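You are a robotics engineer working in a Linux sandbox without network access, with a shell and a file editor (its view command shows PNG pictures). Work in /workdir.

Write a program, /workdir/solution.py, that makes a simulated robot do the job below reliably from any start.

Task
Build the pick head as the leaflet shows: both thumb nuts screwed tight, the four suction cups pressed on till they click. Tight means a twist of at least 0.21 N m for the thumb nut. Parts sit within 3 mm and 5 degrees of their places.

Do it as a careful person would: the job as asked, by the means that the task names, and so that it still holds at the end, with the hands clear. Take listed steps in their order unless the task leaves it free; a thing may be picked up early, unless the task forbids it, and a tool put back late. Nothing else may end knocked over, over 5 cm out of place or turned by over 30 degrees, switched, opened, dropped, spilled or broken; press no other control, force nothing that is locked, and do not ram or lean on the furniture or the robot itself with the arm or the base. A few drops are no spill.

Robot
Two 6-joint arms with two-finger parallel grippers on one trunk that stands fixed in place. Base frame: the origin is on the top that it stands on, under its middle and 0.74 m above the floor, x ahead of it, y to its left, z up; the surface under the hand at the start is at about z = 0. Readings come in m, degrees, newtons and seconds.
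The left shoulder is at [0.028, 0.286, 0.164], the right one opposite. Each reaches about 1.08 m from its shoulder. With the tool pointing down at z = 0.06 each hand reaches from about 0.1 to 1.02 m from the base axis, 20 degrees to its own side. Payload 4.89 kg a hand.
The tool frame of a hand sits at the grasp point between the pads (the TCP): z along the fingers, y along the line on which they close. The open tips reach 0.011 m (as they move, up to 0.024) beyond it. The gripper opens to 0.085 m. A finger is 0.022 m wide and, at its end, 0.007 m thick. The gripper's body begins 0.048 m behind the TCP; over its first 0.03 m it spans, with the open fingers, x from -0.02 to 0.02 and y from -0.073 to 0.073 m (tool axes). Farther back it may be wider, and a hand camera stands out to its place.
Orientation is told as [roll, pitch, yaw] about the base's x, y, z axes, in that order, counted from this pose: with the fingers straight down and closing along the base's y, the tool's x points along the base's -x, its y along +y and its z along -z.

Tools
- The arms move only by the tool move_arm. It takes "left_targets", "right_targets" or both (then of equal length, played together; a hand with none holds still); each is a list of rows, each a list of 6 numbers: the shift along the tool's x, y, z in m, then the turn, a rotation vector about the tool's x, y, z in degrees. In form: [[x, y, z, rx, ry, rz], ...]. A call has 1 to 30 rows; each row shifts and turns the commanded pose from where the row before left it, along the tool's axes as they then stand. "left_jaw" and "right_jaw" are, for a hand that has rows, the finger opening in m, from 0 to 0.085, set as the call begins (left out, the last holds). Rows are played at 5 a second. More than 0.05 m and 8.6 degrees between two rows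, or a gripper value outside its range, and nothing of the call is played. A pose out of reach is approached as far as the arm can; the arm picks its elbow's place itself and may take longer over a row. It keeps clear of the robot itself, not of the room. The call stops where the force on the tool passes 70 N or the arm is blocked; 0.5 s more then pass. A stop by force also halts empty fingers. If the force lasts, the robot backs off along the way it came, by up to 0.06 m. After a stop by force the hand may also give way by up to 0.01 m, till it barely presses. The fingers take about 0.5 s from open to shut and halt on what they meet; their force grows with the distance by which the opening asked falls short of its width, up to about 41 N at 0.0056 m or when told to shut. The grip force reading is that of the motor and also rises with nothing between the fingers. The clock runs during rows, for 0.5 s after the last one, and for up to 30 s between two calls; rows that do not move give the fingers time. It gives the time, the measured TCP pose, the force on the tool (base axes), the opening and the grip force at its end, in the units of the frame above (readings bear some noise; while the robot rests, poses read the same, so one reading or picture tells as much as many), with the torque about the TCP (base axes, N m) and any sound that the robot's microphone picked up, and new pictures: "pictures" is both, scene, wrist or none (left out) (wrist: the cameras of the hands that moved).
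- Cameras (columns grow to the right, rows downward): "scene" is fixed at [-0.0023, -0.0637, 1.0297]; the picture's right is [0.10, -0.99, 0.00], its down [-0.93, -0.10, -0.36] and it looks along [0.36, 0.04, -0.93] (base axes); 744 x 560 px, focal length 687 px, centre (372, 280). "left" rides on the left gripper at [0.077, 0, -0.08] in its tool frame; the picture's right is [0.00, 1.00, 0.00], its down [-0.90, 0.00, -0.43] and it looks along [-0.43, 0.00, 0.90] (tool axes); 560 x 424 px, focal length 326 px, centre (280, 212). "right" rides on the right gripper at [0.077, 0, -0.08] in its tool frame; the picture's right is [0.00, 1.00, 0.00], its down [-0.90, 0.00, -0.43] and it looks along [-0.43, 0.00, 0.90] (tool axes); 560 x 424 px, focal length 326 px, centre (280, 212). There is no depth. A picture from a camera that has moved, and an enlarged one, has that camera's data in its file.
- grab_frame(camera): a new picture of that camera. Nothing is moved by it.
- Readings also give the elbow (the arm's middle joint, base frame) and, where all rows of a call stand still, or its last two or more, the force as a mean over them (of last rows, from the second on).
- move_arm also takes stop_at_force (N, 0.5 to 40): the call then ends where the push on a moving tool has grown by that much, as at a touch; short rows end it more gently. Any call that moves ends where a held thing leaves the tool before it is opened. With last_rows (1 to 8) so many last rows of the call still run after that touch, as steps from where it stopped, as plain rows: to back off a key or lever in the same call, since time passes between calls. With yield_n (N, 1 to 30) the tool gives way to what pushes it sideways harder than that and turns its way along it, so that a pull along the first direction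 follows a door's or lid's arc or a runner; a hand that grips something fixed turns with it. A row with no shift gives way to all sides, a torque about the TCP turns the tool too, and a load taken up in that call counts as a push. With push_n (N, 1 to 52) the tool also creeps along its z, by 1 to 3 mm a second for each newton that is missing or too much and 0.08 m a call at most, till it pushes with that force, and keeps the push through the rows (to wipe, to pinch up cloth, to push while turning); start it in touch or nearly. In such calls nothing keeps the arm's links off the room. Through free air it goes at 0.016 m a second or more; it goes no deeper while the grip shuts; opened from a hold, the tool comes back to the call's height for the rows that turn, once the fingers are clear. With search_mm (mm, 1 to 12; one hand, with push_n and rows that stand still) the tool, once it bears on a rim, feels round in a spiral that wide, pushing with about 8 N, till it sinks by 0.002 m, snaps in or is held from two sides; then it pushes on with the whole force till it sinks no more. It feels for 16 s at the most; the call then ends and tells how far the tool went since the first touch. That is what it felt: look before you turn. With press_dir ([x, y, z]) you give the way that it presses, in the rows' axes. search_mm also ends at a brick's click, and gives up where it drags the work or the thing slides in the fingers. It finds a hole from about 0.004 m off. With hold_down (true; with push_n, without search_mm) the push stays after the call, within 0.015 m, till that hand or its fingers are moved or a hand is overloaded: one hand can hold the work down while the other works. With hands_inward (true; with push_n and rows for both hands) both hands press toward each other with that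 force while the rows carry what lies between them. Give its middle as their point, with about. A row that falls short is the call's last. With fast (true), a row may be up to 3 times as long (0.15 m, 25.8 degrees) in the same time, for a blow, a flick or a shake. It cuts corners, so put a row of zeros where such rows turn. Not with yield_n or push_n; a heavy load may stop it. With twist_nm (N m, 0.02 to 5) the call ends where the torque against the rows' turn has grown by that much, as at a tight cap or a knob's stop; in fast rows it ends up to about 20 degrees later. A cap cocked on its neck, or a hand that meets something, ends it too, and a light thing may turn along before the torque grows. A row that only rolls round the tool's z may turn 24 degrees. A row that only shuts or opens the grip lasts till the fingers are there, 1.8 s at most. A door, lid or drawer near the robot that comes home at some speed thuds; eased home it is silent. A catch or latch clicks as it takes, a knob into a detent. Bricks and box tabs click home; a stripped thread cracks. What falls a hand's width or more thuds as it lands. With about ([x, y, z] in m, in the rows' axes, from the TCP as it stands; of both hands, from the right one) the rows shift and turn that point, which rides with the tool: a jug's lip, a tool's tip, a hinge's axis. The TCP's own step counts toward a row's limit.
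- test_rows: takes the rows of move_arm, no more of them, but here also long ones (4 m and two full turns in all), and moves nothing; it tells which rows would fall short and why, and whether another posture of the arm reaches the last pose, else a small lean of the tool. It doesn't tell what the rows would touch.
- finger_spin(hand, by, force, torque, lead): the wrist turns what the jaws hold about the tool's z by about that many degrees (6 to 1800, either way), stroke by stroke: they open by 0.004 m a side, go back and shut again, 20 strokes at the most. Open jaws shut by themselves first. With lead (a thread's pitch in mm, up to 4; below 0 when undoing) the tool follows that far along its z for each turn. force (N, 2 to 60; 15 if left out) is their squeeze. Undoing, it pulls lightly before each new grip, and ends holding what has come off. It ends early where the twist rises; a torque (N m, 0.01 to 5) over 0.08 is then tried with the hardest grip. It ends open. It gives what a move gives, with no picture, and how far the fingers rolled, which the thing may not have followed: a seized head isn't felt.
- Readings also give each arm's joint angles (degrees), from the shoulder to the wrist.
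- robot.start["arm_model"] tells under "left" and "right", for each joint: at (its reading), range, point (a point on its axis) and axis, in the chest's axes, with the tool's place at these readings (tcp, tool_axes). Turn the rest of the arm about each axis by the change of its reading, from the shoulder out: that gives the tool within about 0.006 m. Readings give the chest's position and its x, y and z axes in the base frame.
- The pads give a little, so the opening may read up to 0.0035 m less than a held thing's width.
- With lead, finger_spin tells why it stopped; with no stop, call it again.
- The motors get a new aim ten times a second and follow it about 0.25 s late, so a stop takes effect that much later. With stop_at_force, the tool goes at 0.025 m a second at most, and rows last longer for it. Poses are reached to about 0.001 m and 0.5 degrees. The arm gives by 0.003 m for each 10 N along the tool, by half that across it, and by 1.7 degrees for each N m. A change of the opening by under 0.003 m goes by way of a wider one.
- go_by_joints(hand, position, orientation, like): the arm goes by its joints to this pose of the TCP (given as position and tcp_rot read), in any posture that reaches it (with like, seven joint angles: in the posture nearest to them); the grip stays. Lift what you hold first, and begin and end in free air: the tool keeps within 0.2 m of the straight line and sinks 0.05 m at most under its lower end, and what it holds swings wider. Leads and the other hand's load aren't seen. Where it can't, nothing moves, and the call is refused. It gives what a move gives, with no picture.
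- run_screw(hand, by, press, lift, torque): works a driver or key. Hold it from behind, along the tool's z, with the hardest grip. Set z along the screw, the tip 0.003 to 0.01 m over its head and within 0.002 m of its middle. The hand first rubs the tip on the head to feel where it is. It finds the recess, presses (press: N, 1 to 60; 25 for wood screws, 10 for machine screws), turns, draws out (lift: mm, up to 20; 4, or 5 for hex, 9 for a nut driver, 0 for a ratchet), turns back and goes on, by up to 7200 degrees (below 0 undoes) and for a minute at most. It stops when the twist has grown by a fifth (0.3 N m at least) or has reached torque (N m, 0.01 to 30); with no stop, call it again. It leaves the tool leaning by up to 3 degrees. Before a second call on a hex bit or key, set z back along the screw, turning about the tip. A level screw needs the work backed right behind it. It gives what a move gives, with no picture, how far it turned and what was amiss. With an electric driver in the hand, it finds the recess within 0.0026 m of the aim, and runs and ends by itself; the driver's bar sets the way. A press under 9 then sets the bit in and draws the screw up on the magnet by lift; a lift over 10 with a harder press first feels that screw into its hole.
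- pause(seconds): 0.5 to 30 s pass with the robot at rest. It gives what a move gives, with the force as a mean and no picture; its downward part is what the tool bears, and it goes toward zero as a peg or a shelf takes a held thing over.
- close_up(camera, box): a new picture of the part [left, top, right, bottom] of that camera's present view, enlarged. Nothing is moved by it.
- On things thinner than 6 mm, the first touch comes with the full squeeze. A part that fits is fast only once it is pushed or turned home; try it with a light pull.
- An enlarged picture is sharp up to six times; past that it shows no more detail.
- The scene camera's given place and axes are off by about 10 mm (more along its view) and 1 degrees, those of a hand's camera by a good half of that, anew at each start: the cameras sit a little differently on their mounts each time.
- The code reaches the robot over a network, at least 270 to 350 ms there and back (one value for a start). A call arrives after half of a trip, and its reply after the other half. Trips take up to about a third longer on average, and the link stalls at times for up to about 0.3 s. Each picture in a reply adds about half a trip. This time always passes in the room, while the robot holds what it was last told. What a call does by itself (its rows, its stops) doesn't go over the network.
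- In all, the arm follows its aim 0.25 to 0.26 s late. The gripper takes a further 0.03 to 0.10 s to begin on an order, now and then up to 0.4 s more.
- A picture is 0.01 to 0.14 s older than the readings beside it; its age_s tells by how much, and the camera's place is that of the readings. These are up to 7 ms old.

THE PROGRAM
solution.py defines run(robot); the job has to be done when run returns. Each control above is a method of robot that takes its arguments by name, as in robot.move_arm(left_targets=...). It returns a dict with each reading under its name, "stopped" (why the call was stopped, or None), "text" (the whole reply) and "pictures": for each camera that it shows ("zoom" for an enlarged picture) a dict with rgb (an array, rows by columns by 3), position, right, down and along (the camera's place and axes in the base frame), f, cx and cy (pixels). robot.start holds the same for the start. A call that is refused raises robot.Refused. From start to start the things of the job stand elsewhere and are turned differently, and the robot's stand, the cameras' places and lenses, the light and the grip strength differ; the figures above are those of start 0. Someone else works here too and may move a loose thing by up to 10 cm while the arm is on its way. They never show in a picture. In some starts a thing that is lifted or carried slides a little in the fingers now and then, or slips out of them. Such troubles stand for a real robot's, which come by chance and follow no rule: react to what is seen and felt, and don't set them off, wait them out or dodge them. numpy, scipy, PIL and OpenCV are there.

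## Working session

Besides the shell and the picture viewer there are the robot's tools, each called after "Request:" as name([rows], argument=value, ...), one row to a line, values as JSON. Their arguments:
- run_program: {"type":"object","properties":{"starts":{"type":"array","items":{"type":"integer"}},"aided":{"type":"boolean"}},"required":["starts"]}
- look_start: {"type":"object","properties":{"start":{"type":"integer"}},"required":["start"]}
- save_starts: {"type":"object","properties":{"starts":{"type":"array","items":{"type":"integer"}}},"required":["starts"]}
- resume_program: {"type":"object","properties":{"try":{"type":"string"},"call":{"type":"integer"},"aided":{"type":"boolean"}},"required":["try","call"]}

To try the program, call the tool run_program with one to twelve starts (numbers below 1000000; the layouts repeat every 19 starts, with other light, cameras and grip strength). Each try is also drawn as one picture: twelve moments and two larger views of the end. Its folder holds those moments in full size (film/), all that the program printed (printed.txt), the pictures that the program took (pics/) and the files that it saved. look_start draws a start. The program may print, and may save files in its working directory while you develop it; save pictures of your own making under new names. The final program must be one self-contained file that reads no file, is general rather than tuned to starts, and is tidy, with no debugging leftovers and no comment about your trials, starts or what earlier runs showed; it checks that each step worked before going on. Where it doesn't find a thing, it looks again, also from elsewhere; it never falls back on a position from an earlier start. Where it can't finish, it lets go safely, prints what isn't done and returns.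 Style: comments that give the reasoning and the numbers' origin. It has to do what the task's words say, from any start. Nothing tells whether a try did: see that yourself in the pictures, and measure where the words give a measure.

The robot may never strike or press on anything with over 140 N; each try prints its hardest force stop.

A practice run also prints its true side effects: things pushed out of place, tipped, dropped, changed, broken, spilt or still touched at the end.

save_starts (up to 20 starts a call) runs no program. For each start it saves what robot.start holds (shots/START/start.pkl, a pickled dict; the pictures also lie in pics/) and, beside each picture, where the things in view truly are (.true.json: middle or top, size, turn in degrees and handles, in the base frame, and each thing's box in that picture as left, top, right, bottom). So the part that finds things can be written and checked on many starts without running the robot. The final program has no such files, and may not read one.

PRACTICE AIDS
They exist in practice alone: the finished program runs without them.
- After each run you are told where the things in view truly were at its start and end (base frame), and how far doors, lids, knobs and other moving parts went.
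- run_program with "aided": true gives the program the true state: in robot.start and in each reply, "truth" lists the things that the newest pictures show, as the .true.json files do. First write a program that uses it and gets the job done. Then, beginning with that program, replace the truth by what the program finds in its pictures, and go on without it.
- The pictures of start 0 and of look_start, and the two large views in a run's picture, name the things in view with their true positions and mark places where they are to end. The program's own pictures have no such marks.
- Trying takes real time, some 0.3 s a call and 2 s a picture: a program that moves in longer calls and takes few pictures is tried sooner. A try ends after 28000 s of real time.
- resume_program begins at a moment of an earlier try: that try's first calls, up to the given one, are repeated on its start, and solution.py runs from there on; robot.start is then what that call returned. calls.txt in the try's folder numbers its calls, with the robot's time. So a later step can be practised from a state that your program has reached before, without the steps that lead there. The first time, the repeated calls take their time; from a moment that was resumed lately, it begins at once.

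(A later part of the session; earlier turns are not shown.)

Request:
run_program(starts=[6004,6138,6272,6406,6540,6674,6808,6942,7076,7210,7344,7478])

```text
start 6004: the program ran to its end; ended at 854 s after 333 calls; force stops 0; side effects: none; picture: runs/037_start6004/film.png
truly, at the start (base frame, m): guide bush middle [0.195, 0.002, 0.014], turned 56.0 degrees; nozzle stem middle [0.228, 0.29, 0.029], turned -147.0 degrees; guide bush middle [0.178, 0.147, 0.014], turned -33.0 degrees; nozzle stem middle [0.5, 0.159, 0.029], turned 69.0 degrees; guide bush middle [0.303, 0.293, 0.014], turned 41.0 degrees; nozzle stem middle [0.114, 0.036, 0.029], turned 57.0 degrees; guide bush middle [0.45, 0.153, 0.014], turned -39.0 degrees; nozzle stem middle [0.395, 0.142, 0.029], turned -65.0 degrees; keeper plate middle [0.409, -0.023, 0.018], turned -81.0 degrees; suction cup middle [0.425, -0.208, 0.009], turned -87.0 degrees; suction cup middle [0.417, -0.247, 0.009], turned 72.0 degrees; suction cup middle [0.35, -0.049, 0.009], turned -101.0 degrees; suction cup middle [0.377, -0.175, 0.009], turned 146.0 degrees; thumb nut middle [0.201, -0.318, 0.007], turned -75.0 degrees; thumb nut middle [0.425, -0.375, 0.007], turned 33.0 degrees; leaflet middle [0.616, -0.109, 0.133], turned -94.0 degrees
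truly, at the end (base frame, m): guide bush middle [0.278, -0.042, 0.032], turned 50.0 degrees; nozzle stem middle [0.278, -0.042, 0.049], turned 63.0 degrees; nozzle stem middle [0.277, -0.078, 0.049], turned -84.0 degrees; keeper plate middle [0.277, -0.096, 0.053], turned -90.0 degrees; suction cup middle [0.277, -0.114, 0.081], turned -65.0 degrees; suction cup middle [0.277, -0.078, 0.081], turned 166.0 degrees; suction cup middle [0.278, -0.042, 0.081], turned -98.0 degrees; suction cup middle [0.277, -0.15, 0.081], turned -179.0 degrees; thumb nut middle [0.277, -0.196, 0.064], turned -120.0 degrees; thumb nut middle [0.277, 0.004, 0.064], turned 122.0 degrees
the pick head is built

start 6138: the program ran to its end; ended at 1167 s after 416 calls; force stops 0; side effects: none; picture: runs/037_start6138/film.png
truly, at the start (base frame, m): guide bush middle [0.444, 0.158, 0.014], turned -66.0 degrees; nozzle stem middle [0.153, 0.097, 0.029], turned -98.0 degrees; guide bush middle [0.194, 0.041, 0.014], turned 53.0 degrees; nozzle stem middle [0.207, 0.167, 0.029], turned -49.0 degrees; guide bush middle [0.432, 0.247, 0.014], turned -104.0 degrees; guide bush middle [0.415, 0.344, 0.014], turned 32.0 degrees; nozzle stem middle [0.373, 0.112, 0.029], turned -22.0 degrees; keeper plate middle [0.426, -0.023, 0.018], turned -86.0 degrees; suction cup middle [0.357, 0.031, 0.009], turned -35.0 degrees; suction cup middle [0.483, -0.232, 0.009], turned -79.0 degrees; suction cup middle [0.343, -0.149, 0.009], turned -14.0 degrees; suction cup middle [0.126, -0.206, 0.019], turned 134.0 degrees; thumb nut middle [0.191, -0.296, 0.017], turned 14.0 degrees; thumb nut middle [0.524, -0.222, 0.007], turned -97.0 degrees; leaflet middle [0.583, 0.045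, 0.133], turned -92.0 degrees; red plug-in card middle [0.39, 0.478, 0.028], turned 0.0 degrees
truly, at the end (base frame, m): nozzle stem middle [0.277, 0.023, 0.049], turned -147.0 degrees; nozzle stem middle [0.278, 0.058, 0.049], turned -80.0 degrees; nozzle stem middle [0.277, -0.013, 0.049], turned -91.0 degrees; nozzle stem middle [0.275, -0.049, 0.049], turned 179.0 degrees; keeper plate middle [0.277, 0.004, 0.053], turned -91.0 degrees; suction cup middle [0.278, 0.058, 0.081], turned -29.0 degrees; suction cup middle [0.277, 0.023, 0.081], turned -44.0 degrees; suction cup middle [0.275, -0.049, 0.081], turned -32.0 degrees; suction cup middle [0.277, -0.013, 0.081], turned 169.0 degrees; thumb nut middle [0.279, 0.105, 0.064], turned 62.0 degrees; thumb nut middle [0.275, -0.095, 0.064], turned -143.0 degrees
setback: the guide bush has left the fingers
setback: the guide bush has left the fingers
setback: the nozzle stem has left the fingers
the pick head is built

start 6272: the program ran to its end; ended at 1010 s after 377 calls; force stops 0; side effects: none; picture: runs/037_start6272/film.png
truly, at the start (base frame, m): guide bush middle [0.379, 0.241, 0.014], turned 104.0 degrees; nozzle stem middle [0.086, 0.051, 0.029], turned 146.0 degrees; guide bush middle [0.206, 0.204, 0.014], turned 49.0 degrees; nozzle stem middle [0.141, 0.143, 0.029], turned -75.0 degrees; guide bush middle [0.216, 0.156, 0.014], turned -143.0 degrees; nozzle stem middle [0.193, 0.043, 0.029], turned 38.0 degrees; guide bush middle [0.388, 0.068, 0.014], turned -56.0 degrees; nozzle stem middle [0.452, 0.101, 0.029], turned -95.0 degrees; keeper plate middle [0.378, -0.082, 0.018], turned -100.0 degrees; suction cup middle [0.464, 0.031, 0.009], turned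 -176.0 degrees; suction cup middle [0.158, -0.172, 0.009], turned 177.0 degrees; suction cup middle [0.171, -0.26, 0.009], turned 12.0 degrees; suction cup middle [0.446, -0.237, 0.009], turned 19.0 degrees; thumb nut middle [0.512, -0.346, 0.007], turned -78.0 degrees; thumb nut middle [0.137, -0.303, 0.007], turned 1.0 degrees; leaflet middle [0.611, -0.025, 0.133], turned -92.0 degrees
truly, at the end (base frame, m): nozzle stem middle [0.278, -0.15, 0.049], turned 92.0 degrees; nozzle stem middle [0.277, -0.113, 0.049], turned -165.0 degrees; nozzle stem middle [0.277, -0.042, 0.049], turned 7.0 degrees; nozzle stem middle [0.277, -0.078, 0.049], turned -119.0 degrees; keeper plate middle [0.278, -0.096, 0.053], turned -90.0 degrees; suction cup middle [0.277, -0.042, 0.081], turned -167.0 degrees; suction cup middle [0.278, -0.15, 0.081], turned -161.0 degrees; suction cup middle [0.277, -0.113, 0.081], turned 7.0 degrees; suction cup middle [0.277, -0.078, 0.081], turned 39.0 degrees; thumb nut middle [0.277, 0.005, 0.064], turned 46.0 degrees; thumb nut middle [0.278, -0.195, 0.064], turned 23.0 degrees
the pick head is built

start 6406: the program ran to its end; ended at 1029 s after 413 calls; force stops 0; side effects: none; picture: runs/037_start6406/film.png
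truly, at the start (base frame, m): guide bush middle [0.277, 0.359, 0.014], turned 100.0 degrees; nozzle stem middle [0.407, 0.264, 0.029], turned -112.0 degrees; guide bush middle [0.213, 0.374, 0.014], turned 100.0 degrees; nozzle stem middle [0.284, 0.155, 0.036], turned 117.0 degrees; guide bush middle [0.189, 0.061, 0.014], turned -14.0 degrees; nozzle stem middle [0.177, 0.109, 0.029], turned -48.0 degrees; guide bush middle [0.443, -0.044, 0.014], turned -53.0 degrees; nozzle stem middle [0.347, -0.122, 0.029], turned 68.0 degrees; keeper plate middle [0.389, 0.085, 0.018], turned -87.0 degrees; suction cup middle [0.196, -0.031, 0.009], turned 34.0 degrees; suction cup middle [0.384, -0.061, 0.009], turned 80.0 degrees; thumb nut middle [0.391, -0.111, 0.007], turned 90.0 degrees; leaflet middle [0.59, 0.076, 0.133], turned -96.0 degrees; red plug-in card middle [0.39, 0.478, 0.028], turned 0.0 degrees; heat sink middle [0.343, 0.46, 0.018], turned -90.0 degrees; peg board middle [0.295, -0.24, 0.008], turned -90.0 degrees
truly, at the end (base frame, m): nozzle stem middle [0.278, -0.013, 0.049], turned -110.0 degrees; guide bush middle [0.278, 0.023, 0.032], turned 115.0 degrees; nozzle stem middle [0.278, 0.024, 0.049], turned 123.0 degrees; nozzle stem middle [0.278, 0.059, 0.049], turned -47.0 degrees; nozzle stem middle [0.279, -0.049, 0.049], turned 57.0 degrees; keeper plate middle [0.278, 0.005, 0.053], turned -90.0 degrees; suction cup middle [0.279, -0.049, 0.081], turned 42.0 degrees; suction cup middle [0.278, 0.059, 0.081], turned 109.0 degrees; suction cup middle [0.278, -0.013, 0.081], turned 56.0 degrees; suction cup middle [0.278, 0.024, 0.081], turned -175.0 degrees; thumb nut middle [0.279, -0.094, 0.064], turned 75.0 degrees; thumb nut middle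 [0.278, 0.106, 0.064], turned -170.0 degrees
setback: the guide bush has left the fingers
setback: the left arm fell short
setback: the guide bush has left the fingers
the pick head is built

start 6540: the program ran to its end; ended at 968 s after 362 calls; force stops 0; side effects: none; picture: runs/037_start6540/film.png
truly, at the start (base frame, m): nozzle stem middle [0.321, 0.206, 0.029], turned -152.0 degrees; guide bush middle [0.148, 0.012, 0.014], turned 131.0 degrees; nozzle stem middle [0.364, 0.297, 0.008], turned 121.0 degrees; guide bush middle [0.351, 0.247, 0.014], turned 104.0 degrees; nozzle stem middle [0.343, 0.402, 0.029], turned -180.0 degrees; nozzle stem middle [0.139, 0.101, 0.029], turned -26.0 degrees; keeper plate middle [0.369, 0.042, 0.018], turned -79.0 degrees; suction cup middle [0.11, -0.163, 0.009], turned -123.0 degrees; suction cup middle [0.145, -0.118, 0.009], turned 62.0 degrees; suction cup middle [0.314, -0.108, 0.009], turned 128.0 degrees; suction cup middle [0.371, -0.15, 0.009], turned -63.0 degrees; thumb nut middle [0.065, -0.278, 0.007], turned 41.0 degrees; thumb nut middle [0.117, -0.233, 0.007], turned -95.0 degrees; leaflet middle [0.524, 0.775, 0.133], turned -90.0 degrees; leaflet middle [0.554, 0.027, 0.133], turned -89.0 degrees; plate rest middle [0.369, 0.042, 0.007], turned -79.0 degrees
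truly, at the end (base frame, m): nozzle stem middle [0.228, 0.024, 0.049], turned 151.0 degrees; nozzle stem middle [0.229, -0.048, 0.049], turned 164.0 degrees; nozzle stem middle [0.228, -0.012, 0.049], turned 22.0 degrees; nozzle stem middle [0.228, 0.06, 0.049], turned -15.0 degrees; keeper plate middle [0.229, 0.006, 0.053], turned -90.0 degrees; suction cup middle [0.228, 0.06, 0.081], turned -145.0 degrees; suction cup middle [0.228, -0.012, 0.081], turned 51.0 degrees; suction cup middle [0.229, -0.048, 0.081], turned 103.0 degrees; suction cup middle [0.228, 0.024, 0.081], turned -44.0 degrees; thumb nut middle [0.227, 0.106, 0.064], turned -5.0 degrees; thumb nut middle [0.229, -0.094, 0.064], turned -123.0 degrees
the pick head is built

start 6674: the program ran to its end; ended at 1055 s after 346 calls; force stops 0; side effects: none; picture: runs/037_start6674/film.png
truly, at the start (base frame, m): guide bush middle [0.374, 0.034, 0.014], turned 97.0 degrees; nozzle stem middle [0.126, 0.037, 0.029], turned -29.0 degrees; guide bush middle [0.419, -0.071, 0.014], turned -164.0 degrees; nozzle stem middle [0.396, 0.108, 0.029], turned 35.0 degrees; guide bush middle [0.396, -0.135, 0.014], turned 36.0 degrees; guide bush middle [0.451, -0.266, 0.014], turned -177.0 degrees; nozzle stem middle [0.139, -0.132, 0.029], turned -91.0 degrees; keeper plate middle [0.4, -0.295, 0.018], turned -90.0 degrees; suction cup middle [0.358, -0.4, 0.009], turned 167.0 degrees; suction cup middle [0.322, -0.438, 0.009], turned -127.0 degrees; suction cup middle [0.399, -0.499, 0.009], turned -164.0 degrees; thumb nut middle [0.301, -0.712, 0.007], turned 146.0 degrees; thumb nut middle [0.449, -0.459, 0.007], turned -69.0 degrees; leaflet middle [0.6, -0.25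, 0.133], turned -91.0 degrees; peg board middle [0.295, -0.54, 0.008], turned -90.0 degrees; nozzle rack middle [0.295, -0.05, 0.016], turned -90.0 degrees
truly, at the end (base frame, m): guide bush middle [0.277, -0.349, 0.032], turned 52.0 degrees; nozzle stem middle [0.278, -0.278, 0.049], turned 26.0 degrees; guide bush middle [0.278, -0.313, 0.032], turned -129.0 degrees; nozzle stem middle [0.278, -0.313, 0.049], turned 28.0 degrees; guide bush middle [0.278, -0.241, 0.032], turned 10.0 degrees; nozzle stem middle [0.277, -0.349, 0.049], turned -165.0 degrees; guide bush middle [0.278, -0.277, 0.032], turned 165.0 degrees; nozzle stem middle [0.278, -0.241, 0.049], turned -87.0 degrees; keeper plate middle [0.277, -0.296, 0.053], turned -90.0 degrees; suction cup middle [0.278, -0.313, 0.081], turned -172.0 degrees; suction cup middle [0.277, -0.349, 0.081], turned -139.0 degrees; suction cup middle [0.278, -0.241, 0.081], turned 22.0 degrees; suction cup middle [0.278, -0.278, 0.081], turned -83.0 degrees; thumb nut middle [0.278, -0.195, 0.064], turned 52.0 degrees; thumb nut middle [0.277, -0.395, 0.064], turned -86.0 degrees
the pick head is built

start 6808: the program ran to its end; ended at 2608 s after 871 calls; force stops 0; side effects: none; picture: runs/037_start6808/film.png
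truly, at the start (base frame, m): guide bush middle [0.314, 0.316, 0.014], turned 129.0 degrees; nozzle stem middle [0.46, 0.222, 0.029], turned 36.0 degrees; guide bush middle [0.159, 0.122, 0.014], turned -63.0 degrees; nozzle stem middle [0.412, 0.137, 0.029], turned -153.0 degrees; guide bush middle [0.258, 0.296, 0.014], turned -83.0 degrees; nozzle stem middle [0.138, 0.064, 0.029], turned -18.0 degrees; guide bush middle [0.142, -0.092, 0.014], turned 138.0 degrees; nozzle stem middle [0.237, 0.102, 0.029], turned 78.0 degrees; keeper plate middle [0.397, -0.046, 0.018], turned -94.0 degrees; suction cup middle [0.23, -0.314, 0.019], turned 177.0 degrees; suction cup middle [0.39, -0.228, 0.009], turned 58.0 degrees; suction cup middle [0.257, -0.281, 0.019], turned 102.0 degrees; thumb nut middle [0.414, -0.408, 0.007], turned 134.0 degrees; thumb nut middle [0.096, -0.24, 0.007], turned -95.0 degrees; leaflet middle [0.547, -0.069, 0.133], turned -91.0 degrees; plate rest middle [0.397, -0.046, 0.007], turned -94.0 degrees
truly, at the end (base frame, m): nozzle stem middle [0.228, -0.027, 0.049], turned 148.0 degrees; keeper plate middle [0.229, -0.046, 0.053], turned -90.0 degrees; suction cup middle [0.132, -0.379, 0.009], turned -4.0 degrees; suction cup middle [0.229, 0.009, 0.081], turned 134.0 degrees; suction cup middle [0.229, -0.1, 0.081], turned 140.0 degrees; suction cup middle [0.228, -0.063, 0.081], turned 136.0 degrees; thumb nut middle [0.228, 0.055, 0.064], turned -38.0 degrees; thumb nut middle [0.229, -0.145, 0.064], turned -94.0 degrees
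setback: the guide bush has left the fingers
setback: the guide bush has left the fingers
setback: the guide bush has left the fingers
setback: the fingers didn't get the suction cup
setback: the fingers met something above the suction cup
setback: the right arm fell short
setback: the right arm fell short
setback: the fingers met something above the suction cup
setback: the right arm fell short
setback: the right arm fell short
setback: the fingers met something above the suction cup
setback: the right arm fell short
setback: the fingers met something above the suction cup
setback: the right arm fell short
setback: the right arm fell short
setback: the fingers met something above the suction cup
setback: the right arm fell short
setback: the right arm fell short
setback: the right arm fell short
setback: the fingers met something above the suction cup
setback: the right arm fell short
setback: the right arm fell short
setback: the fingers met something above the suction cup
setback: the right arm fell short
setback: the right arm fell short
setback: the fingers met something above the suction cup
setback: the right arm fell short
setback: the right arm fell short
stopped: GiveUp('too many setbacks')
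not done: 1 x suction cup to fit

start 6942: the program ran to its end; ended at 984 s after 389 calls; force stops 0; side effects: none; picture: runs/037_start6942/film.png
truly, at the start (base frame, m): guide bush middle [0.211, 0.261, 0.014], turned 16.0 degrees; nozzle stem middle [0.172, 0.204, 0.029], turned -16.0 degrees; guide bush middle [0.229, 0.123, 0.014], turned -117.0 degrees; nozzle stem middle [0.381, 0.245, 0.029], turned 130.0 degrees; guide bush middle [0.336, 0.302, 0.014], turned 73.0 degrees; nozzle stem middle [0.453, 0.205, 0.029], turned 112.0 degrees; guide bush middle [0.354, 0.096, 0.014], turned -20.0 degrees; nozzle stem middle [0.378, 0.35, 0.029], turned -47.0 degrees; keeper plate middle [0.433, -0.063, 0.018], turned -94.0 degrees; suction cup middle [0.205, -0.131, 0.009], turned 170.0 degrees; suction cup middle [0.23, -0.413, 0.009], turned -72.0 degrees; suction cup middle [0.325, -0.42, 0.009], turned 105.0 degrees; suction cup middle [0.236, -0.314, 0.008], turned 101.0 degrees; thumb nut middle [0.391, -0.29, 0.007], turned -24.0 degrees; thumb nut middle [0.268, -0.366, 0.017], turned -83.0 degrees; leaflet middle [0.609, -0.127, 0.133], turned -93.0 degrees
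truly, at the end (base frame, m): guide bush middle [0.278, -0.063, 0.032], turned 13.0 degrees; nozzle stem middle [0.279, 0.009, 0.049], turned -2.0 degrees; guide bush middle [0.278, 0.009, 0.032], turned -107.0 degrees; nozzle stem middle [0.279, -0.027, 0.049], turned 180.0 degrees; nozzle stem middle [0.278, -0.063, 0.049], turned 160.0 degrees; nozzle stem middle [0.278, -0.099, 0.049], turned 3.0 degrees; keeper plate middle [0.279, -0.045, 0.053], turned -90.0 degrees; suction cup middle [0.278, -0.099, 0.081], turned 180.0 degrees; suction cup middle [0.279, -0.027, 0.081], turned -7.0 degrees; suction cup middle [0.278, -0.063, 0.081], turned -47.0 degrees; suction cup middle [0.279, 0.009, 0.081], turned -91.0 degrees; thumb nut middle [0.279, -0.145, 0.064], turned -64.0 degrees; thumb nut middle [0.278, 0.055, 0.064], turned 45.0 degrees
setback: a guide bush isn't where it was
the pick head is built

start 7076: the program ran to its end; ended at 857 s after 337 calls; force stops 0; side effects: none; picture: runs/037_start7076/film.png
truly, at the start (base frame, m): guide bush middle [0.251, 0.396, 0.014], turned -94.0 degrees; nozzle stem middle [0.438, 0.399, 0.029], turned -41.0 degrees; guide bush middle [0.177, 0.241, 0.014], turned -73.0 degrees; nozzle stem middle [0.436, 0.291, 0.029], turned 28.0 degrees; guide bush middle [0.43, 0.233, 0.014], turned -45.0 degrees; nozzle stem middle [0.196, 0.006, 0.029], turned 174.0 degrees; guide bush middle [0.207, -0.14, 0.014], turned 30.0 degrees; nozzle stem middle [0.422, 0.106, 0.029], turned -60.0 degrees; keeper plate middle [0.424, -0.041, 0.018], turned -79.0 degrees; suction cup middle [0.175, -0.335, 0.009], turned 131.0 degrees; suction cup middle [0.256, -0.164, 0.019], turned -111.0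 degrees; suction cup middle [0.142, -0.128, 0.009], turned 91.0 degrees; suction cup middle [0.391, -0.379, 0.009], turned -25.0 degrees; thumb nut middle [0.155, -0.241, 0.007], turned -139.0 degrees; thumb nut middle [0.449, -0.191, 0.007], turned 176.0 degrees; leaflet middle [0.612, 0.077, 0.133], turned -95.0 degrees
truly, at the end (base frame, m): nozzle stem middle [0.279, -0.049, 0.049], turned -174.0 degrees; nozzle stem middle [0.278, 0.023, 0.049], turned -99.0 degrees; guide bush middle [0.278, 0.023, 0.032], turned -83.0 degrees; nozzle stem middle [0.279, -0.013, 0.049], turned -180.0 degrees; nozzle stem middle [0.278, 0.06, 0.049], turned -101.0 degrees; keeper plate middle [0.279, 0.005, 0.053], turned -90.0 degrees; suction cup middle [0.278, 0.06, 0.081], turned 120.0 degrees; suction cup middle [0.279, -0.049, 0.081], turned -76.0 degrees; suction cup middle [0.279, -0.013, 0.081], turned 126.0 degrees; suction cup middle [0.278, 0.023, 0.081], turned 73.0 degrees; thumb nut middle [0.277, 0.105, 0.064], turned 175.0 degrees; thumb nut middle [0.279, -0.095, 0.064], turned 155.0 degrees
the pick head is built

start 7210: the program ran to its end; ended at 1030 s after 345 calls; force stops 0; side effects: none; picture: runs/037_start7210/film.png
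truly, at the start (base frame, m): guide bush middle [0.393, 0.04, 0.014], turned -118.0 degrees; nozzle stem middle [0.443, -0.105, 0.029], turned -12.0 degrees; guide bush middle [0.356, 0.095, 0.014], turned 156.0 degrees; nozzle stem middle [0.414, -0.029, 0.029], turned -11.0 degrees; nozzle stem middle [0.379, -0.134, 0.029], turned 73.0 degrees; guide bush middle [0.177, -0.005, 0.014], turned 160.0 degrees; nozzle stem middle [0.319, -0.149, 0.029], turned 91.0 degrees; keeper plate middle [0.391, -0.296, 0.018], turned -82.0 degrees; suction cup middle [0.415, -0.547, 0.009], turned -44.0 degrees; suction cup middle [0.202, -0.617, 0.009], turned -153.0 degrees; suction cup middle [0.191, -0.533, 0.009], turned -39.0 degrees; suction cup middle [0.443, -0.446, 0.009], turned 86.0 degrees; thumb nut middle [0.127, -0.628, 0.007], turned -73.0 degrees; thumb nut middle [0.466, -0.628, 0.007], turned -4.0 degrees; nozzle rack middle [0.295, -0.05, 0.016], turned -90.0 degrees; red plug-in card middle [0.39, 0.178, 0.028], turned 0.0 degrees
truly, at the end (base frame, m): nozzle stem middle [0.277, -0.277, 0.049], turned -40.0 degrees; guide bush middle [0.278, -0.313, 0.032], turned -130.0 degrees; nozzle stem middle [0.277, -0.241, 0.049], turned 80.0 degrees; guide bush middle [0.277, -0.241, 0.032], turned 174.0 degrees; nozzle stem middle [0.277, -0.348, 0.049], turned 123.0 degrees; keeper plate middle [0.277, -0.294, 0.053], turned -90.0 degrees; suction cup middle [0.277, -0.348, 0.081], turned -85.0 degrees; suction cup middle [0.278, -0.313, 0.081], turned -104.0 degrees; suction cup middle [0.277, -0.241, 0.081], turned 52.0 degrees; suction cup middle [0.277, -0.277, 0.081], turned 77.0 degrees; thumb nut middle [0.278, -0.395, 0.064], turned -90.0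 degrees; thumb nut middle [0.276, -0.195, 0.064], turned 160.0 degrees
the pick head is built

start 7344: the program ran to its end; ended at 1103 s after 428 calls; force stops 0; side effects: none; picture: runs/037_start7344/film.png
truly, at the start (base frame, m): guide bush middle [0.369, 0.214, 0.014], turned -52.0 degrees; nozzle stem middle [0.48, 0.193, 0.029], turned -176.0 degrees; guide bush middle [0.399, 0.149, 0.014], turned 83.0 degrees; nozzle stem middle [0.142, 0.216, 0.029], turned 144.0 degrees; guide bush middle [0.219, 0.193, 0.014], turned 27.0 degrees; nozzle stem middle [0.352, 0.121, 0.008], turned 104.0 degrees; guide bush middle [0.453, 0.242, 0.014], turned -12.0 degrees; nozzle stem middle [0.203, -0.015, 0.029], turned -121.0 degrees; keeper plate middle [0.4, 0.005, 0.018], turned -90.0 degrees; suction cup middle [0.442, 0.0, 0.009], turned -115.0 degrees; suction cup middle [0.351, 0.063, 0.009], turned 176.0 degrees; suction cup middle [0.107, -0.14, 0.009], turned -9.0 degrees; suction cup middle [0.319, -0.395, 0.009], turned 81.0 degrees; thumb nut middle [0.396, -0.178, 0.007], turned 136.0 degrees; thumb nut middle [0.098, -0.083, 0.007], turned 66.0 degrees; leaflet middle [0.59, -0.059, 0.133], turned -96.0 degrees
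truly, at the end (base frame, m): nozzle stem middle [0.278, 0.023, 0.049], turned 140.0 degrees; nozzle stem middle [0.279, 0.059, 0.049], turned 180.0 degrees; nozzle stem middle [0.279, -0.049, 0.049], turned -150.0 degrees; nozzle stem middle [0.278, -0.013, 0.049], turned -121.0 degrees; keeper plate middle [0.279, 0.005, 0.053], turned -90.0 degrees; suction cup middle [0.279, -0.049, 0.081], turned -105.0 degrees; suction cup middle [0.278, 0.023, 0.081], turned -175.0 degrees; suction cup middle [0.278, -0.013, 0.081], turned -23.0 degrees; suction cup middle [0.214, 0.028, 0.008], turned -16.0 degrees; thumb nut middle [0.278, 0.106, 0.064], turned 135.0 degrees; thumb nut middle [0.279, -0.094, 0.064], turned 33.0 degrees
setback: the nozzle stem has left the fingers
setback: the suction cup didn't go in
setback: the suction cup didn't go in
setback: the suction cup didn't go in
stopped: GiveUp('there is no room to set the suction cup down')
not done: 1 x suction cup to fit

start 7478: the program ran to its end; ended at 1327 s after 452 calls; force stops 0; side effects: none; picture: runs/037_start7478/film.png
truly, at the start (base frame, m): guide bush middle [0.199, 0.294, 0.014], turned -111.0 degrees; nozzle stem middle [0.406, 0.151, 0.029], turned -43.0 degrees; guide bush middle [0.446, 0.071, 0.014], turned -44.0 degrees; nozzle stem middle [0.11, 0.181, 0.029], turned -24.0 degrees; guide bush middle [0.224, 0.158, 0.014], turned 57.0 degrees; nozzle stem middle [0.284, 0.216, 0.036], turned 162.0 degrees; guide bush middle [0.236, 0.395, 0.014], turned -29.0 degrees; nozzle stem middle [0.393, 0.201, 0.029], turned 145.0 degrees; keeper plate middle [0.38, -0.032, 0.018], turned -89.0 degrees; suction cup middle [0.337, -0.337, 0.019], turned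 -10.0 degrees; suction cup middle [0.47, -0.224, 0.009], turned -174.0 degrees; suction cup middle [0.556, -0.252, 0.009], turned -4.0 degrees; thumb nut middle [0.153, 0.051, 0.007], turned -92.0 degrees; thumb nut middle [0.135, -0.084, 0.007], turned -138.0 degrees; leaflet middle [0.593, 0.015, 0.133], turned -92.0 degrees; plate rest middle [0.38, -0.032, 0.007], turned -89.0 degrees
truly, at the end (base frame, m): guide bush middle [0.28, -0.013, 0.032], turned -80.0 degrees; nozzle stem middle [0.406, 0.151, 0.029], turned -43.0 degrees; guide bush middle [0.28, 0.023, 0.032], turned -13.0 degrees; nozzle stem middle [0.11, 0.181, 0.029], turned -24.0 degrees; guide bush middle [0.28, 0.059, 0.032], turned 73.0 degrees; nozzle stem middle [0.284, 0.216, 0.036], turned 162.0 degrees; guide bush middle [0.17, 0.462, 0.009], turned 7.0 degrees; nozzle stem middle [0.393, 0.201, 0.029], turned 145.0 degrees; keeper plate middle [0.38, -0.032, 0.018], turned -89.0 degrees; thumb nut middle [0.153, 0.051, 0.007], turned -92.0 degrees; thumb nut middle [0.135, -0.084, 0.007], turned -138.0 degrees
setback: the fingers didn't get the guide bush
setback: the left arm fell short
setback: the right arm fell short
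setback: the left arm fell short
setback: the left arm fell short
setback: the right arm fell short
setback: the left arm fell short
setback: the right arm fell short
setback: the left arm fell short
setback: the left arm fell short
setback: the right arm fell short
setback: the left arm fell short
setback: the left arm fell short
setback: the right arm fell short
setback: the left arm fell short
setback: the left arm fell short
setback: the right arm fell short
setback: the left arm fell short
setback: the left arm fell short
setback: the left arm fell short
setback: the right arm fell short
setback: the left arm fell short
setback: the left arm fell short
setback: the right arm fell short
setback: the left arm fell short
stopped: GiveUp('too many setbacks')
not done: 1 x guide bush to fit, 4 x nozzle stem to fit, 1 x keeper plate to fit, 2 x thumb nut to fit, 4 x suction cup to fit
```

View /workdir/runs/037_start7478/film.png

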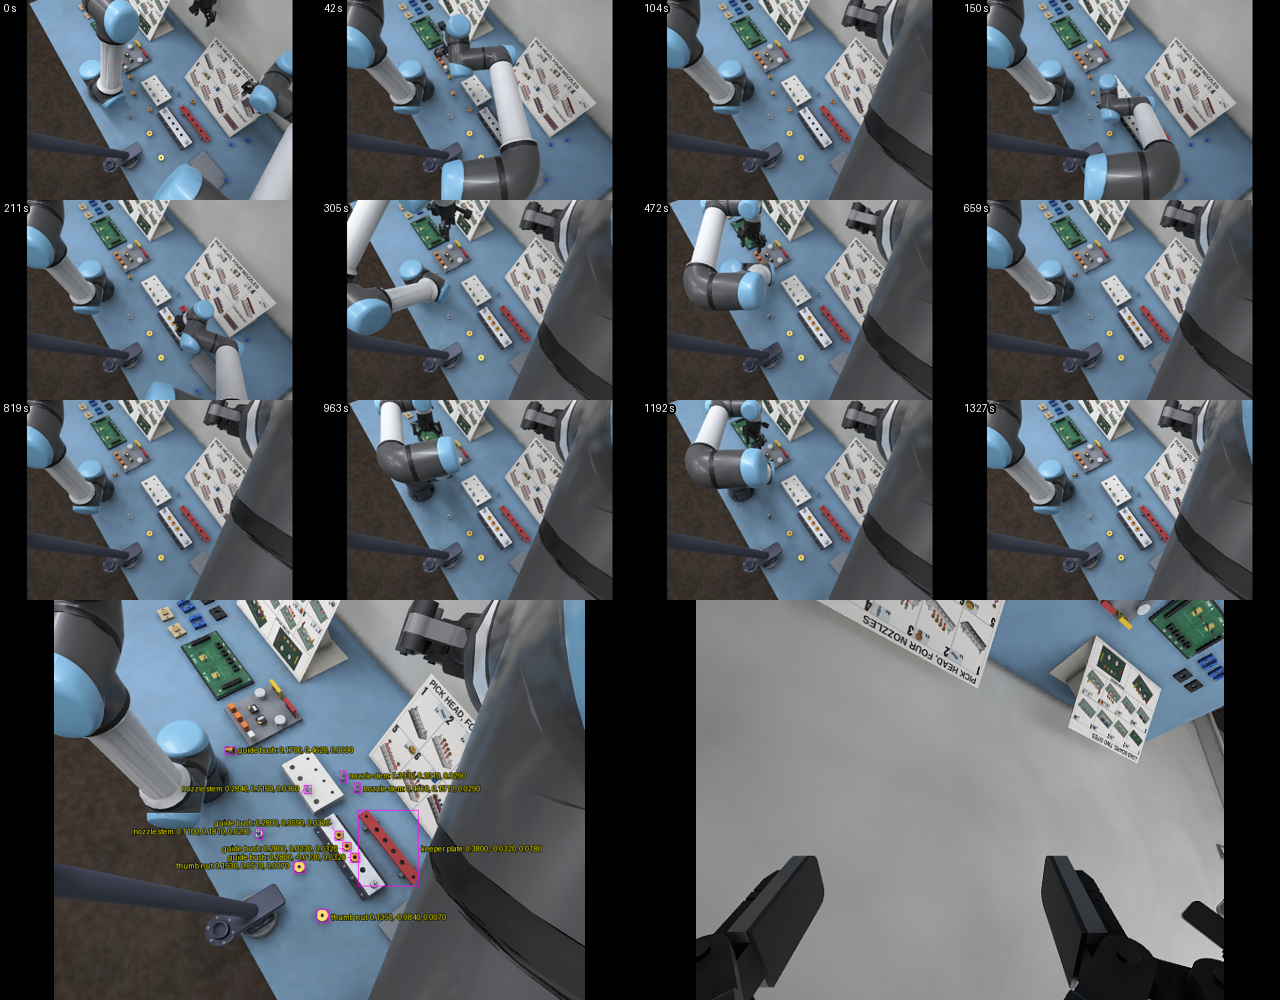

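```bash
cd /workdir; for r in 7478 7344 6808; do echo == $r; ls runs/037_start$r; ls runs/037_start$r/pics | wc -l; head -3 runs/037_start$r/calls.txt; done; ls runs | awk -F'start' '{print $0, $2%19}' | awk '$2==6 || $2==11 || $2==10' | tr '\n' ';'; cat src/30_arm.py
```

```text
== 7478
calls.txt
film
film.png
pics
printed.txt
solution.py
266
1 1.3 s move_arm
2 2.8 s move_arm
3 7.4 s move_arm
== 7344
calls.txt
film
film.png
pics
printed.txt
solution.py
306
1 1.3 s move_arm
2 2.8 s move_arm
3 6.3 s move_arm
== 6808
calls.txt
film
film.png
pics
printed.txt
solution.py
502
1 1.1 s move_arm
2 2.4 s move_arm
3 6.2 s move_arm
010_start10 10;010_start11 11;011_start10 10;012_start10 10;013_start10 10;014_start10 10;015_start10 10;018_start30 11;021_start30 11;022_start30 11;024_start29 10;025_start25 6;026_start49 11;027_start67 10;029_start486 11;029_start557 6;029_start770 10;031_start1203 6;031_start1607 11;031_start1910 10;031_start486 11;032_start3297 10;033_start1607 11;033_start1910 10;034_start4001 11;037_start6808 6;037_start7344 10;037_start7478 11;# ------------------------------------------------------------ the robot's shape

FINGERS_DOWN = np.diag([-1.0, 1.0, -1.0])  # the tool's axes when its angles read zero
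# The hand camera's place by the data sheet; its axes are the picture's right, down and along.
CAMERA_TILT = 25.5
CAMERA = frame(turn(Y, -CAMERA_TILT) @ turn(UP, 90), (0.077, 0, -0.08))
WIDE_OPEN = 0.085
PAD_HALF_WIDTH, TIP_THICKNESS = 0.011, 0.007
FINGER = Shape("finger", [box(23, 14, -50, 0.5)])  # its end, a little oversize, from the tip backward


def tool_axes(roll, pitch, yaw):
    return Rotation.from_euler("xyz", [roll, pitch, yaw], degrees=True).as_matrix() @ FINGERS_DOWN


def tip_reach(jaw):
    """How far the tips lie beyond the TCP. They swing on 57 mm links: 11 mm when open, 24 mm when shut."""
    return np.sqrt(0.05715 ** 2 - (jaw / 2 - 0.0049) ** 2) - 0.0323


def palm_spheres(jaw):
    """The gripper without its fingers' ends, in the tool frame; after the data sheet and side views of it."""
    tip, half = tip_reach(jaw), jaw / 2
    parts = [chain((0, 0, -0.065), (0, 0, -0.085), 0.024, 2),
             chain((0, 0, -0.115), (0, 0, -0.145), 0.040, 2),
             chain((0.05, 0, -0.120), (0.083, 0, -0.105), 0.024, 2),  # camera on its stalk
             chain((-0.042, 0, -0.100), (-0.042, 0, -0.115), 0.021, 2)]  # connector box
    for side in (-1, 1):
        knuckle = (0, side * (0.047 + jaw / 10), -0.072)
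        parts += [chain((0, side * (half + 0.010), tip - 0.050), knuckle, 0.015, 5),
                  chain((0, side * (half + 0.004), tip - 0.058), (0, side * 0.015, -0.066), 0.020, 3),
                  chain(knuckle, (0, side * 0.025, -0.088), 0.018, 3)]
    return np.vstack(parts)


@functools.cache
def hand_spheres(jaw):
    """The whole gripper, coarsely, for free travel."""
    tip, middle = tip_reach(jaw), jaw / 2 + 0.006
    return np.vstack([palm_spheres(jaw),
                      *(chain((0, y, tip - 0.008), (0, y, tip - 0.04), 0.013, 4) for y in (-middle, middle))])


def jaw_for(width, margin):
    """The opening with which to come down over a part that may be off by the margin; 2 mm a side are the least."""
    return width + 2 * (margin + 0.002)


@functools.cache
def grip_spheres(width, jaw):
    """The room that the gripper needs to shut on a part from that opening; the fingers as exact points."""
    tip, wide = tip_reach(width), PAD_HALF_WIDTH
    pads = grid(np.linspace(-wide, wide, 7), np.outer([-1, 1], [width / 2 + 0.002, jaw / 2 + TIP_THICKNESS]).flat,
                tip - np.array([0, 4, 9, 15, 22, 30, 38]) * MM)
    backs = grid(np.linspace(-wide + 0.002, wide - 0.002, 5), [-jaw / 2 - 0.0135, jaw / 2 + 0.0135],
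                 tip - np.array([7, 12, 18, 26, 34, 42]) * MM)
    points = np.vstack([pads, backs])
    return np.vstack([palm_spheres(jaw), np.c_[points, np.zeros(len(points))]])


# The robot's own mast between the arms: foot, bracket and pole.
MAST = np.vstack([chain((0, 0, 0.01), (0, 0, 0.05), 0.05, 2),
                  chain((-0.04, 0, 0.115), (0.035, 0, 0.115), 0.032, 3),
                  chain((0, 0, 0.14), (0, 0, 0.86), 0.02, 25)])


class Linkage:
    """Kinematics of one arm, elbow up. The left arm is the right one's mirror image.

    The joints are: swing about the vertical; lift, bend and tip in the arm's plane; sway out of it; roll.
    """

    # Link lengths, as the distances between the axes in robot.start["arm_model"].
    UPPER, FORE, ASIDE, WRIST, HAND = 0.425, 0.392, 0.134, 0.100, 0.242

    def __init__(self, name, start):
        model = start["arm_model"][name]
        self.side = 1 if name == "right" else -1
        self.base = np.add(model["point"][0], start["chest position"])
        self.limits = np.radians(np.delete(model["range"], 2, axis=0))  # the third entry is no joint

    def _plane(self, swing):
        cos, sin, zero = np.cos(swing), np.sin(swing), np.zeros_like(swing)
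        return np.stack([cos, self.side * sin, zero], -1), np.stack([-sin, self.side * cos, zero], -1)

    def _skeleton(self, q):
        out, across = self._plane(q[..., 0])
        lift, bend, tip, sway = (q[..., i, None] for i in range(1, 5))
        elbow = self.base + self.UPPER * (np.sin(lift) * out + np.cos(lift) * UP)
        wrist = elbow + self.FORE * (np.sin(lift + bend) * out + np.cos(lift + bend) * UP)
        lean = lift + bend - tip
        link = np.cos(lean) * out - np.sin(lean) * UP
        z = np.cos(sway) * across - np.sin(sway) * (np.sin(lean) * out + np.cos(lean) * UP)
        return across, elbow, wrist, link, z

    def forward(self, q):
        across, _, wrist, link, z = self._skeleton(q)
        x = -np.cos(q[..., 5:]) * link - self.side * np.sin(q[..., 5:]) * np.cross(z, link)
        place = wrist + self.ASIDE * across + self.WRIST * link + self.HAND * z
        pose = np.zeros(q.shape[:-1] + (4, 4))
        pose[..., :3, :], pose[..., 3, 3] = np.stack([x, np.cross(z, x), z, place], -1), 1
        return pose

    def inverse(self, pose, spare=0.03):
        """Joint angles for (a stack of) tool poses, and whether the arm can take them with so many radians to spare."""
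        x, z = pose[..., :3, 0], pose[..., :3, 2]
        centre = pose[..., :3, 3] - self.HAND * z - self.base
        radius = np.hypot(centre[..., 0], centre[..., 1])
        swing = (np.arctan2(self.side * centre[..., 1], centre[..., 0])
                 - np.arcsin(self.ASIDE / np.maximum(radius, self.ASIDE)))
        out, across = self._plane(swing)
        sway = np.arccos(np.clip((z * across).sum(-1), -1, 1))
        lean = np.arctan2(-(z * out).sum(-1), -z[..., 2])
        link = np.cos(lean)[..., None] * out - np.sin(lean)[..., None] * UP
        wrist = centre - self.WRIST * link
        ahead, above = (wrist * out).sum(-1), wrist[..., 2]
        cos_bend = (ahead ** 2 + above ** 2 - self.UPPER ** 2 - self.FORE ** 2) / (2 * self.UPPER * self.FORE)
        bend = np.arccos(np.clip(cos_bend, -1, 1))
        lift = np.arctan2(ahead, above) - np.arctan2(self.FORE * np.sin(bend),
                                                     self.UPPER + self.FORE * np.cos(bend))
        roll = self.side * np.arctan2(-(x * np.cross(z, link)).sum(-1), -(x * link).sum(-1))
        q = np.stack([swing, lift, bend, lift + bend - lean, sway, roll], -1)
        # The last three terms keep clear of the singular postures of shoulder, elbow and wrist.
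        able = (((q > self.limits[:, 0] + spare) & (q < self.limits[:, 1] - spare)).all(-1)
                & (radius > self.ASIDE * (1.08 + spare)) & (bend > 0.22 + spare) & (np.sin(sway) > 0.27 + spare))
        return q, able

    def spheres(self, q):
        """The links as spheres, sized from pictures: (pedestal and upper arm, elbow and forearm, wrist)."""
        across, elbow, wrist, link, z = self._skeleton(q)
        base = np.broadcast_to(self.base, across.shape)
        corner = wrist + self.ASIDE * across
        centre = corner + self.WRIST * link
        root = [chain(base - 0.15 * UP, base - 0.12 * UP, 0.072, 2),
                chain(base - 0.08 * UP, base + 0.01 * UP, 0.062, 3),
                chain(base + 0.04 * across, base + 0.15 * across, 0.062, 4),
                chain(base + 0.138 * across, elbow + 0.138 * across, 0.055, 12)]
        fore = [chain(elbow + 0.02 * across, elbow + 0.15 * across, 0.06, 4),
                chain(elbow + 0.007 * across, wrist + 0.007 * across, 0.043, 12)]
        hand = [chain(wrist - 0.005 * across, corner, 0.042, 5),
                chain(corner - 0.015 * link, centre, 0.042, 4),
                chain(centre - 0.02 * z, centre + 0.08 * z, 0.042, 4)]
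        return [np.concatenate(links, -2) for links in (root, fore, hand)]

    def all_spheres(self, q, jaw):
        return np.concatenate([*self.spheres(q), carry_spheres(self.forward(q), hand_spheres(jaw))], -2)

    def own_gap(self, q, jaw):
        """How far the moving links stay from this arm's other links and from the mast."""
        root, fore, wrist = self.spheres(q)
        gripper = carry_spheres(self.forward(q), hand_spheres(jaw))
        hand = np.concatenate([wrist, gripper], -2)
        return np.min([sphere_gap(hand, root), sphere_gap(gripper, fore),
                       sphere_gap(np.concatenate([root, fore, hand], -2), MAST)], axis=0)
```

```bash
cd /workdir; grep -E "pick cup|fell short|out of reach" runs/031_start1203/log.txt runs/029_start557/log.txt runs/025_start25/log.txt | cut -c1-230; sed -n 80,140p dev/tail_log.py; ls runs/037_start7478/pics | head -6; cat runs/037_start7478/pics/$(ls runs/037_start7478/pics | grep json | head -1); cat dev/off.py
```

```text
runs/031_start1203/log.txt:[ 802.8 c255] pick cup [ 389.3 -227.6    8.9] t0.0 right [ 389. -228.   27.] lean0 jaw30 f5 w18 gf4
runs/031_start1203/log.txt:[ 831.7 c272] pick cup [ 257.  -280.1   18.9] t0.0 left [ 257. -280.   37.] lean0 jaw30 f9 w18 gf4
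runs/031_start1203/log.txt:[ 868.5 c291] pick cup [ 229.8 -313.6   18.9] t0.0 left [ 233. -312.   39.] lean15 jaw30 f17 w18 gf9
runs/031_start1203/log.txt:[ 900.1 c308] pick cup [ 209.5 -417.5    8.9] t0.0 right [ 218. -410.   29.] lean30 jaw30 f20 w18 gf11
runs/029_start557/log.txt:[ 776.2 c258] pick cup [ 389.6 -227.8    8.9] t0.0 right [ 390. -228.   27.] lean0 jaw30 f5 w18 gf4
runs/029_start557/log.txt:[ 804.5 c275] pick cup [ 256.1 -280.4   18.9] t0.0 left [ 256. -280.   37.] lean0 jaw30 f10 w18 gf4
runs/029_start557/log.txt:[ 842.5 c290] pick cup [ 229.6 -313.8   18.9] t0.0 right [ 232. -315.   39.] lean15 jaw30 f13 w18 gf9
runs/029_start557/log.txt:[ 892.0 c309] pick cup [ 217.4 -273.7   18.9] t0.0 left [ 217. -274.   37.] lean0 jaw30 f14 w18 gf4
runs/029_start557/log.txt:[ 932.4 c327] pick cup [ 209.1 -417.8    8.9] t0.0 right [ 218. -411.   29.] lean30 jaw30 f20 w18 gf11
runs/025_start25/log.txt:[ 844.5 c290] pick cup [ 389.1 -227.7    8.9] t0.0 right [ 389. -228.   27.] lean0 jaw30 f5 w18 gf4
runs/025_start25/log.txt:[ 873.2 c307] pick cup [ 256.5 -280.2   18.9] t0.0 left [ 257. -280.   37.] lean0 jaw30 f9 w18 gf4
runs/025_start25/log.txt:[ 908.9 c325] pick cup [ 229.8 -313.6   18.9] t0.0 left [ 233. -312.   39.] lean15 jaw30 f17 w18 gf9
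runs/025_start25/log.txt:[ 945.1 c342] pick cup [ 208.8 -417.     8.9] t0.0 right [ 216. -409.   29.] lean30 jaw30 f20 w18 gf11
    def __getattr__(s, k):
        f = getattr(s.r, k)
        def g(**a):
            rep = f(**a); _S['calls'] += 1
            if rep.get('truth'): _S['truth'] = rep['truth']
            if k in ('move_arm', 'finger_spin', 'pause'):
                h = a.get('hand') or ('left' if 'left_targets' in a else 'right')
                keep = [x[:160] for x in rep['text'].split('\n') if not x.startswith(('left_', 'right_', 'chest', 'time_s', 'truth', 'head pan', 'left joints', 'right joints'))]
                o = {q: v for q, v in a.items() if 'targets' not in q and q not in ('press_dir', 'hand')}
                if keep or set(o) - {h + '_jaw'} or o.get(h + '_jaw') == 0 or rep[h + '_finger_force'] > 1 and o or _S['job'].hand.load and rep[h + '_finger_force'] < 5:
                    L(f"    {k} {h[0]} {o} at {(np.array(rep[h+'_position'])*1000).round(1)} {rep[h+'_tcp_rot']} op{rep[h+'_opening']*1000:.1f} g{rep[h+'_finger_force']} F{rep[h+'_wrist_force']} T{rep[h+'_wrist_torque'][2]}", *keep)
            return rep
        return g
_init = Job.__init__
def _i(self, robot): _init(self, robot); _S['job'] = self
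Job.__init__ = _i
_run = run
def run(robot):
    t0 = _tm.time()
    try: _run(_R(robot))
    except Exception: print(_tb.format_exc()[-900:])
    J = _S['job']; print('fitted', len(J.bench.fitted), 'real', round(_tm.time() - t0), 'cpu', round(_tm.process_time()), 'calls', _S['calls'])
def _tbw(name):
    f = getattr(Job, name)
    def g(self):
        try: return f(self)
        except (GiveUp, Setback): raise
        except Exception: print(_tb.format_exc()[-900:]); raise
    setattr(Job, name, g)
_tbw('build'); _tbw('finish')
000_left.json
000_left.png
000_right.json
000_right.png
000_scene.json
000_scene.png
{"position": [0.5993, 0.3579, 0.3374], "right": [0.0014, 1.0, -0.0007], "down": [0.9027, -0.001, 0.4303], "along": [0.4303, -0.0012, -0.9027], "f": 326.5, "cx": 280.0, "cy": 212.0, "age_s": 0.029}"""offline helpers"""
import sys,glob,pickle,time,types
import numpy as np, cv2
src=''.join(open(f).read() for f in sorted(glob.glob(__import__('os').environ.get('SRC','/workdir/src')+'/*.py')))
S=types.ModuleType('S'); sys.modules['S']=S; exec(compile(src,'solution_src','exec'),S.__dict__); open('/tmp/solution_src','w').write(src)
from S import *
np.set_printoptions(precision=4,suppress=True,linewidth=190)
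class FH:
    def __init__(s,name): s.name=name; s.mount=CAMERA.copy(); s.bench_tint=0.4
def oldview(f,hands,r=None,mask=True):
    d=pickle.load(open(f,'rb')); k=list(d['pictures'])[0]; p=d['pictures'][k]
    if r: d=pickle.load(open(r[1],'rb')); k=r[0]
    tool=frame(tool_axes(*d[k+'_tcp_rot']),d[k+'_position'])
    sp=carry_spheres(tool,hand_spheres(round(d[k+'_opening'],3))) if mask else np.zeros((0,4))
    return View(hands[k],tool,cv2.GaussianBlur(p['rgb'],(0,0),0.7),p['f'],np.array([p['cx'],p['cy']])-.5,sp)
def draw(v,things,sc=2,others=(),dim=True):
    im=v.rgb.copy()
    if dim: im[~v.clear]=im[~v.clear]//2+60
    im=cv2.resize(im,None,fx=sc,fy=sc,interpolation=cv2.INTER_CUBIC)[...,::-1].copy()
    for t in things:
        if t.shape.marks is None and not isinstance(t.shape,Turned): continue
        for u in v.project(carry(t.pose,v.marks(t,[o for o in others if o is not t])[:,0])):
            cv2.circle(im,tuple(np.round((u+.5)*sc-.5).astype(int)),1 if sc>1 else 0,(0,255,0),-1)
    return im
def mont(ims,cols,name='/workdir/pics/m.png'):
    h=max(i.shape[0] for i in ims); w=max(i.shape[1] for i in ims)
    W=np.zeros((h*((len(ims)+cols-1)//cols),w*cols,3),np.uint8)
    for j,i in enumerate(ims): W[j//cols*h:j//cols*h+i.shape[0],j%cols*w:j%cols*w+i.shape[1]]=i
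    cv2.imwrite(name,W)
def pp(t): return f"{t.shape.name:13s} {(t.middle*1000).round(1)} tilt {angle(t.axis,UP):.1f} yaw {np.degrees(np.arctan2(t.pose[1,0],t.pose[0,0])):.2f}"
def load(n):
    f=sorted(glob.glob(f'/workdir/runs/*_start{n}/survey.pkl'))[-1]; d=pickle.load(open(f,'rb'))
    H={h:FH(h) for h in('left','right')}
    for h in H: H[h].mount=d['mount'][h]; H[h].bench_tint=d['tint'][h]
    d['V']=[View(H[v[0]],*v[1:]) for v in d['views']]; d['H']=H; d['B']=Thing(BODY,d['body'])
    return d
def heightmap(g,sc=2):
    lv=np.searchsorted(g.LEVELS,g.height-1e-6); im=cv2.applyColorMap((lv*19).astype(np.uint8),cv2.COLORMAP_TURBO); im[g.height==0]=(255,255,255)
    return cv2.resize(im[::-1,::-1],None,fx=sc,fy=sc,interpolation=cv2.INTER_NEAREST)
SH={s.name:s for s in(BODY,RACK,BOARD,REST,PLATE,BUSH,STEM,NUT,CUP)}
FEET=[(0.06,0.42),(0.06,-0.42)]
def fixed(n): return [Thing(SH[a],b) for a,b in pickle.load(open(f'/workdir/dev/fix{n}.pkl','rb'))]
def near_truth(d,p):
    t=min((t for t in d['truth'] if t['name'] in('guide bush','nozzle stem','thumb nut','suction cup')),key=lambda t:math.dist(t['centre'][:2],p[:2])); return t,math.dist(t['centre'][:2],p[:2])
def events(run):
    out={}
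    with open(f'/workdir/runs/{run}/events.pkl','rb') as f:
        while True:
            try: e=pickle.load(f)
            except Exception: break
            out[e['n']]=e
    return out
def unpack(e):
    vs=[]
    for name,mount,tint,tool,png,focal,centre,robot in e['views']:
        h=FH(name); h.mount=mount; h.bench_tint=tint; vs.append(View(h,tool,cv2.imdecode(png,1),focal,centre,robot.astype(float)))
    return vs,Thing(SH[e['thing'][0]],e['thing'][1]),[Thing(SH[a],b) for a,b in e['others']]
def overlay(v,t,others=(),size=400,zoom=1.25,marks=True):
    c=v.project(t.middle); r=zoom*t.shape.radius/v.grain(t.middle); k=size/(2*r)
    A=np.array([[k,0,size/2-k*c[0]],[0,k,size/2-k*c[1]]]); im=cv2.warpAffine(v.rgb[...,::-1],A,(size,size),flags=cv2.INTER_CUBIC)
    if marks:
        for u in v.project(carry(t.pose,v.marks(t,others)[:,0])): cv2.circle(im,tuple(np.round((A@[*u,1])*16).astype(int)),16,(0,255,0),-1,cv2.LINE_AA,4)
    return im
def fromstate(run,t):
    import os
    d=pickle.load(open(f'/workdir/runs/{run}/state{t}.pkl','rb')); n=int(run.split('start')[1])%19
    class Rb: Refused=Exception
    r=Rb(); r.start=pickle.load(open(f'/workdir/shots/{n}/start.pkl','rb')); J=Job(r); B=J.bench; J.hands[0].readings.update(d['readings'])
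    for h in J.hands: h.aim=h.pose
    T=[[Thing(SH[a],b) for a,b in ts] for ts in d['things']]; B.body=T[0][0]; B.fixtures,B.loose,B.fitted=T[1:]; L_=np.r_[0,Ground.LEVELS]; B.ground.height=L_[abs(d['h'][...,None]-L_).argmin(-1)]; B.ground.measure()
    return J
def setq(h,q):
    h.readings[h.name+'_joint angles']=np.insert(np.degrees(q),2,0); h.aim=h.linkage.forward(q)
```

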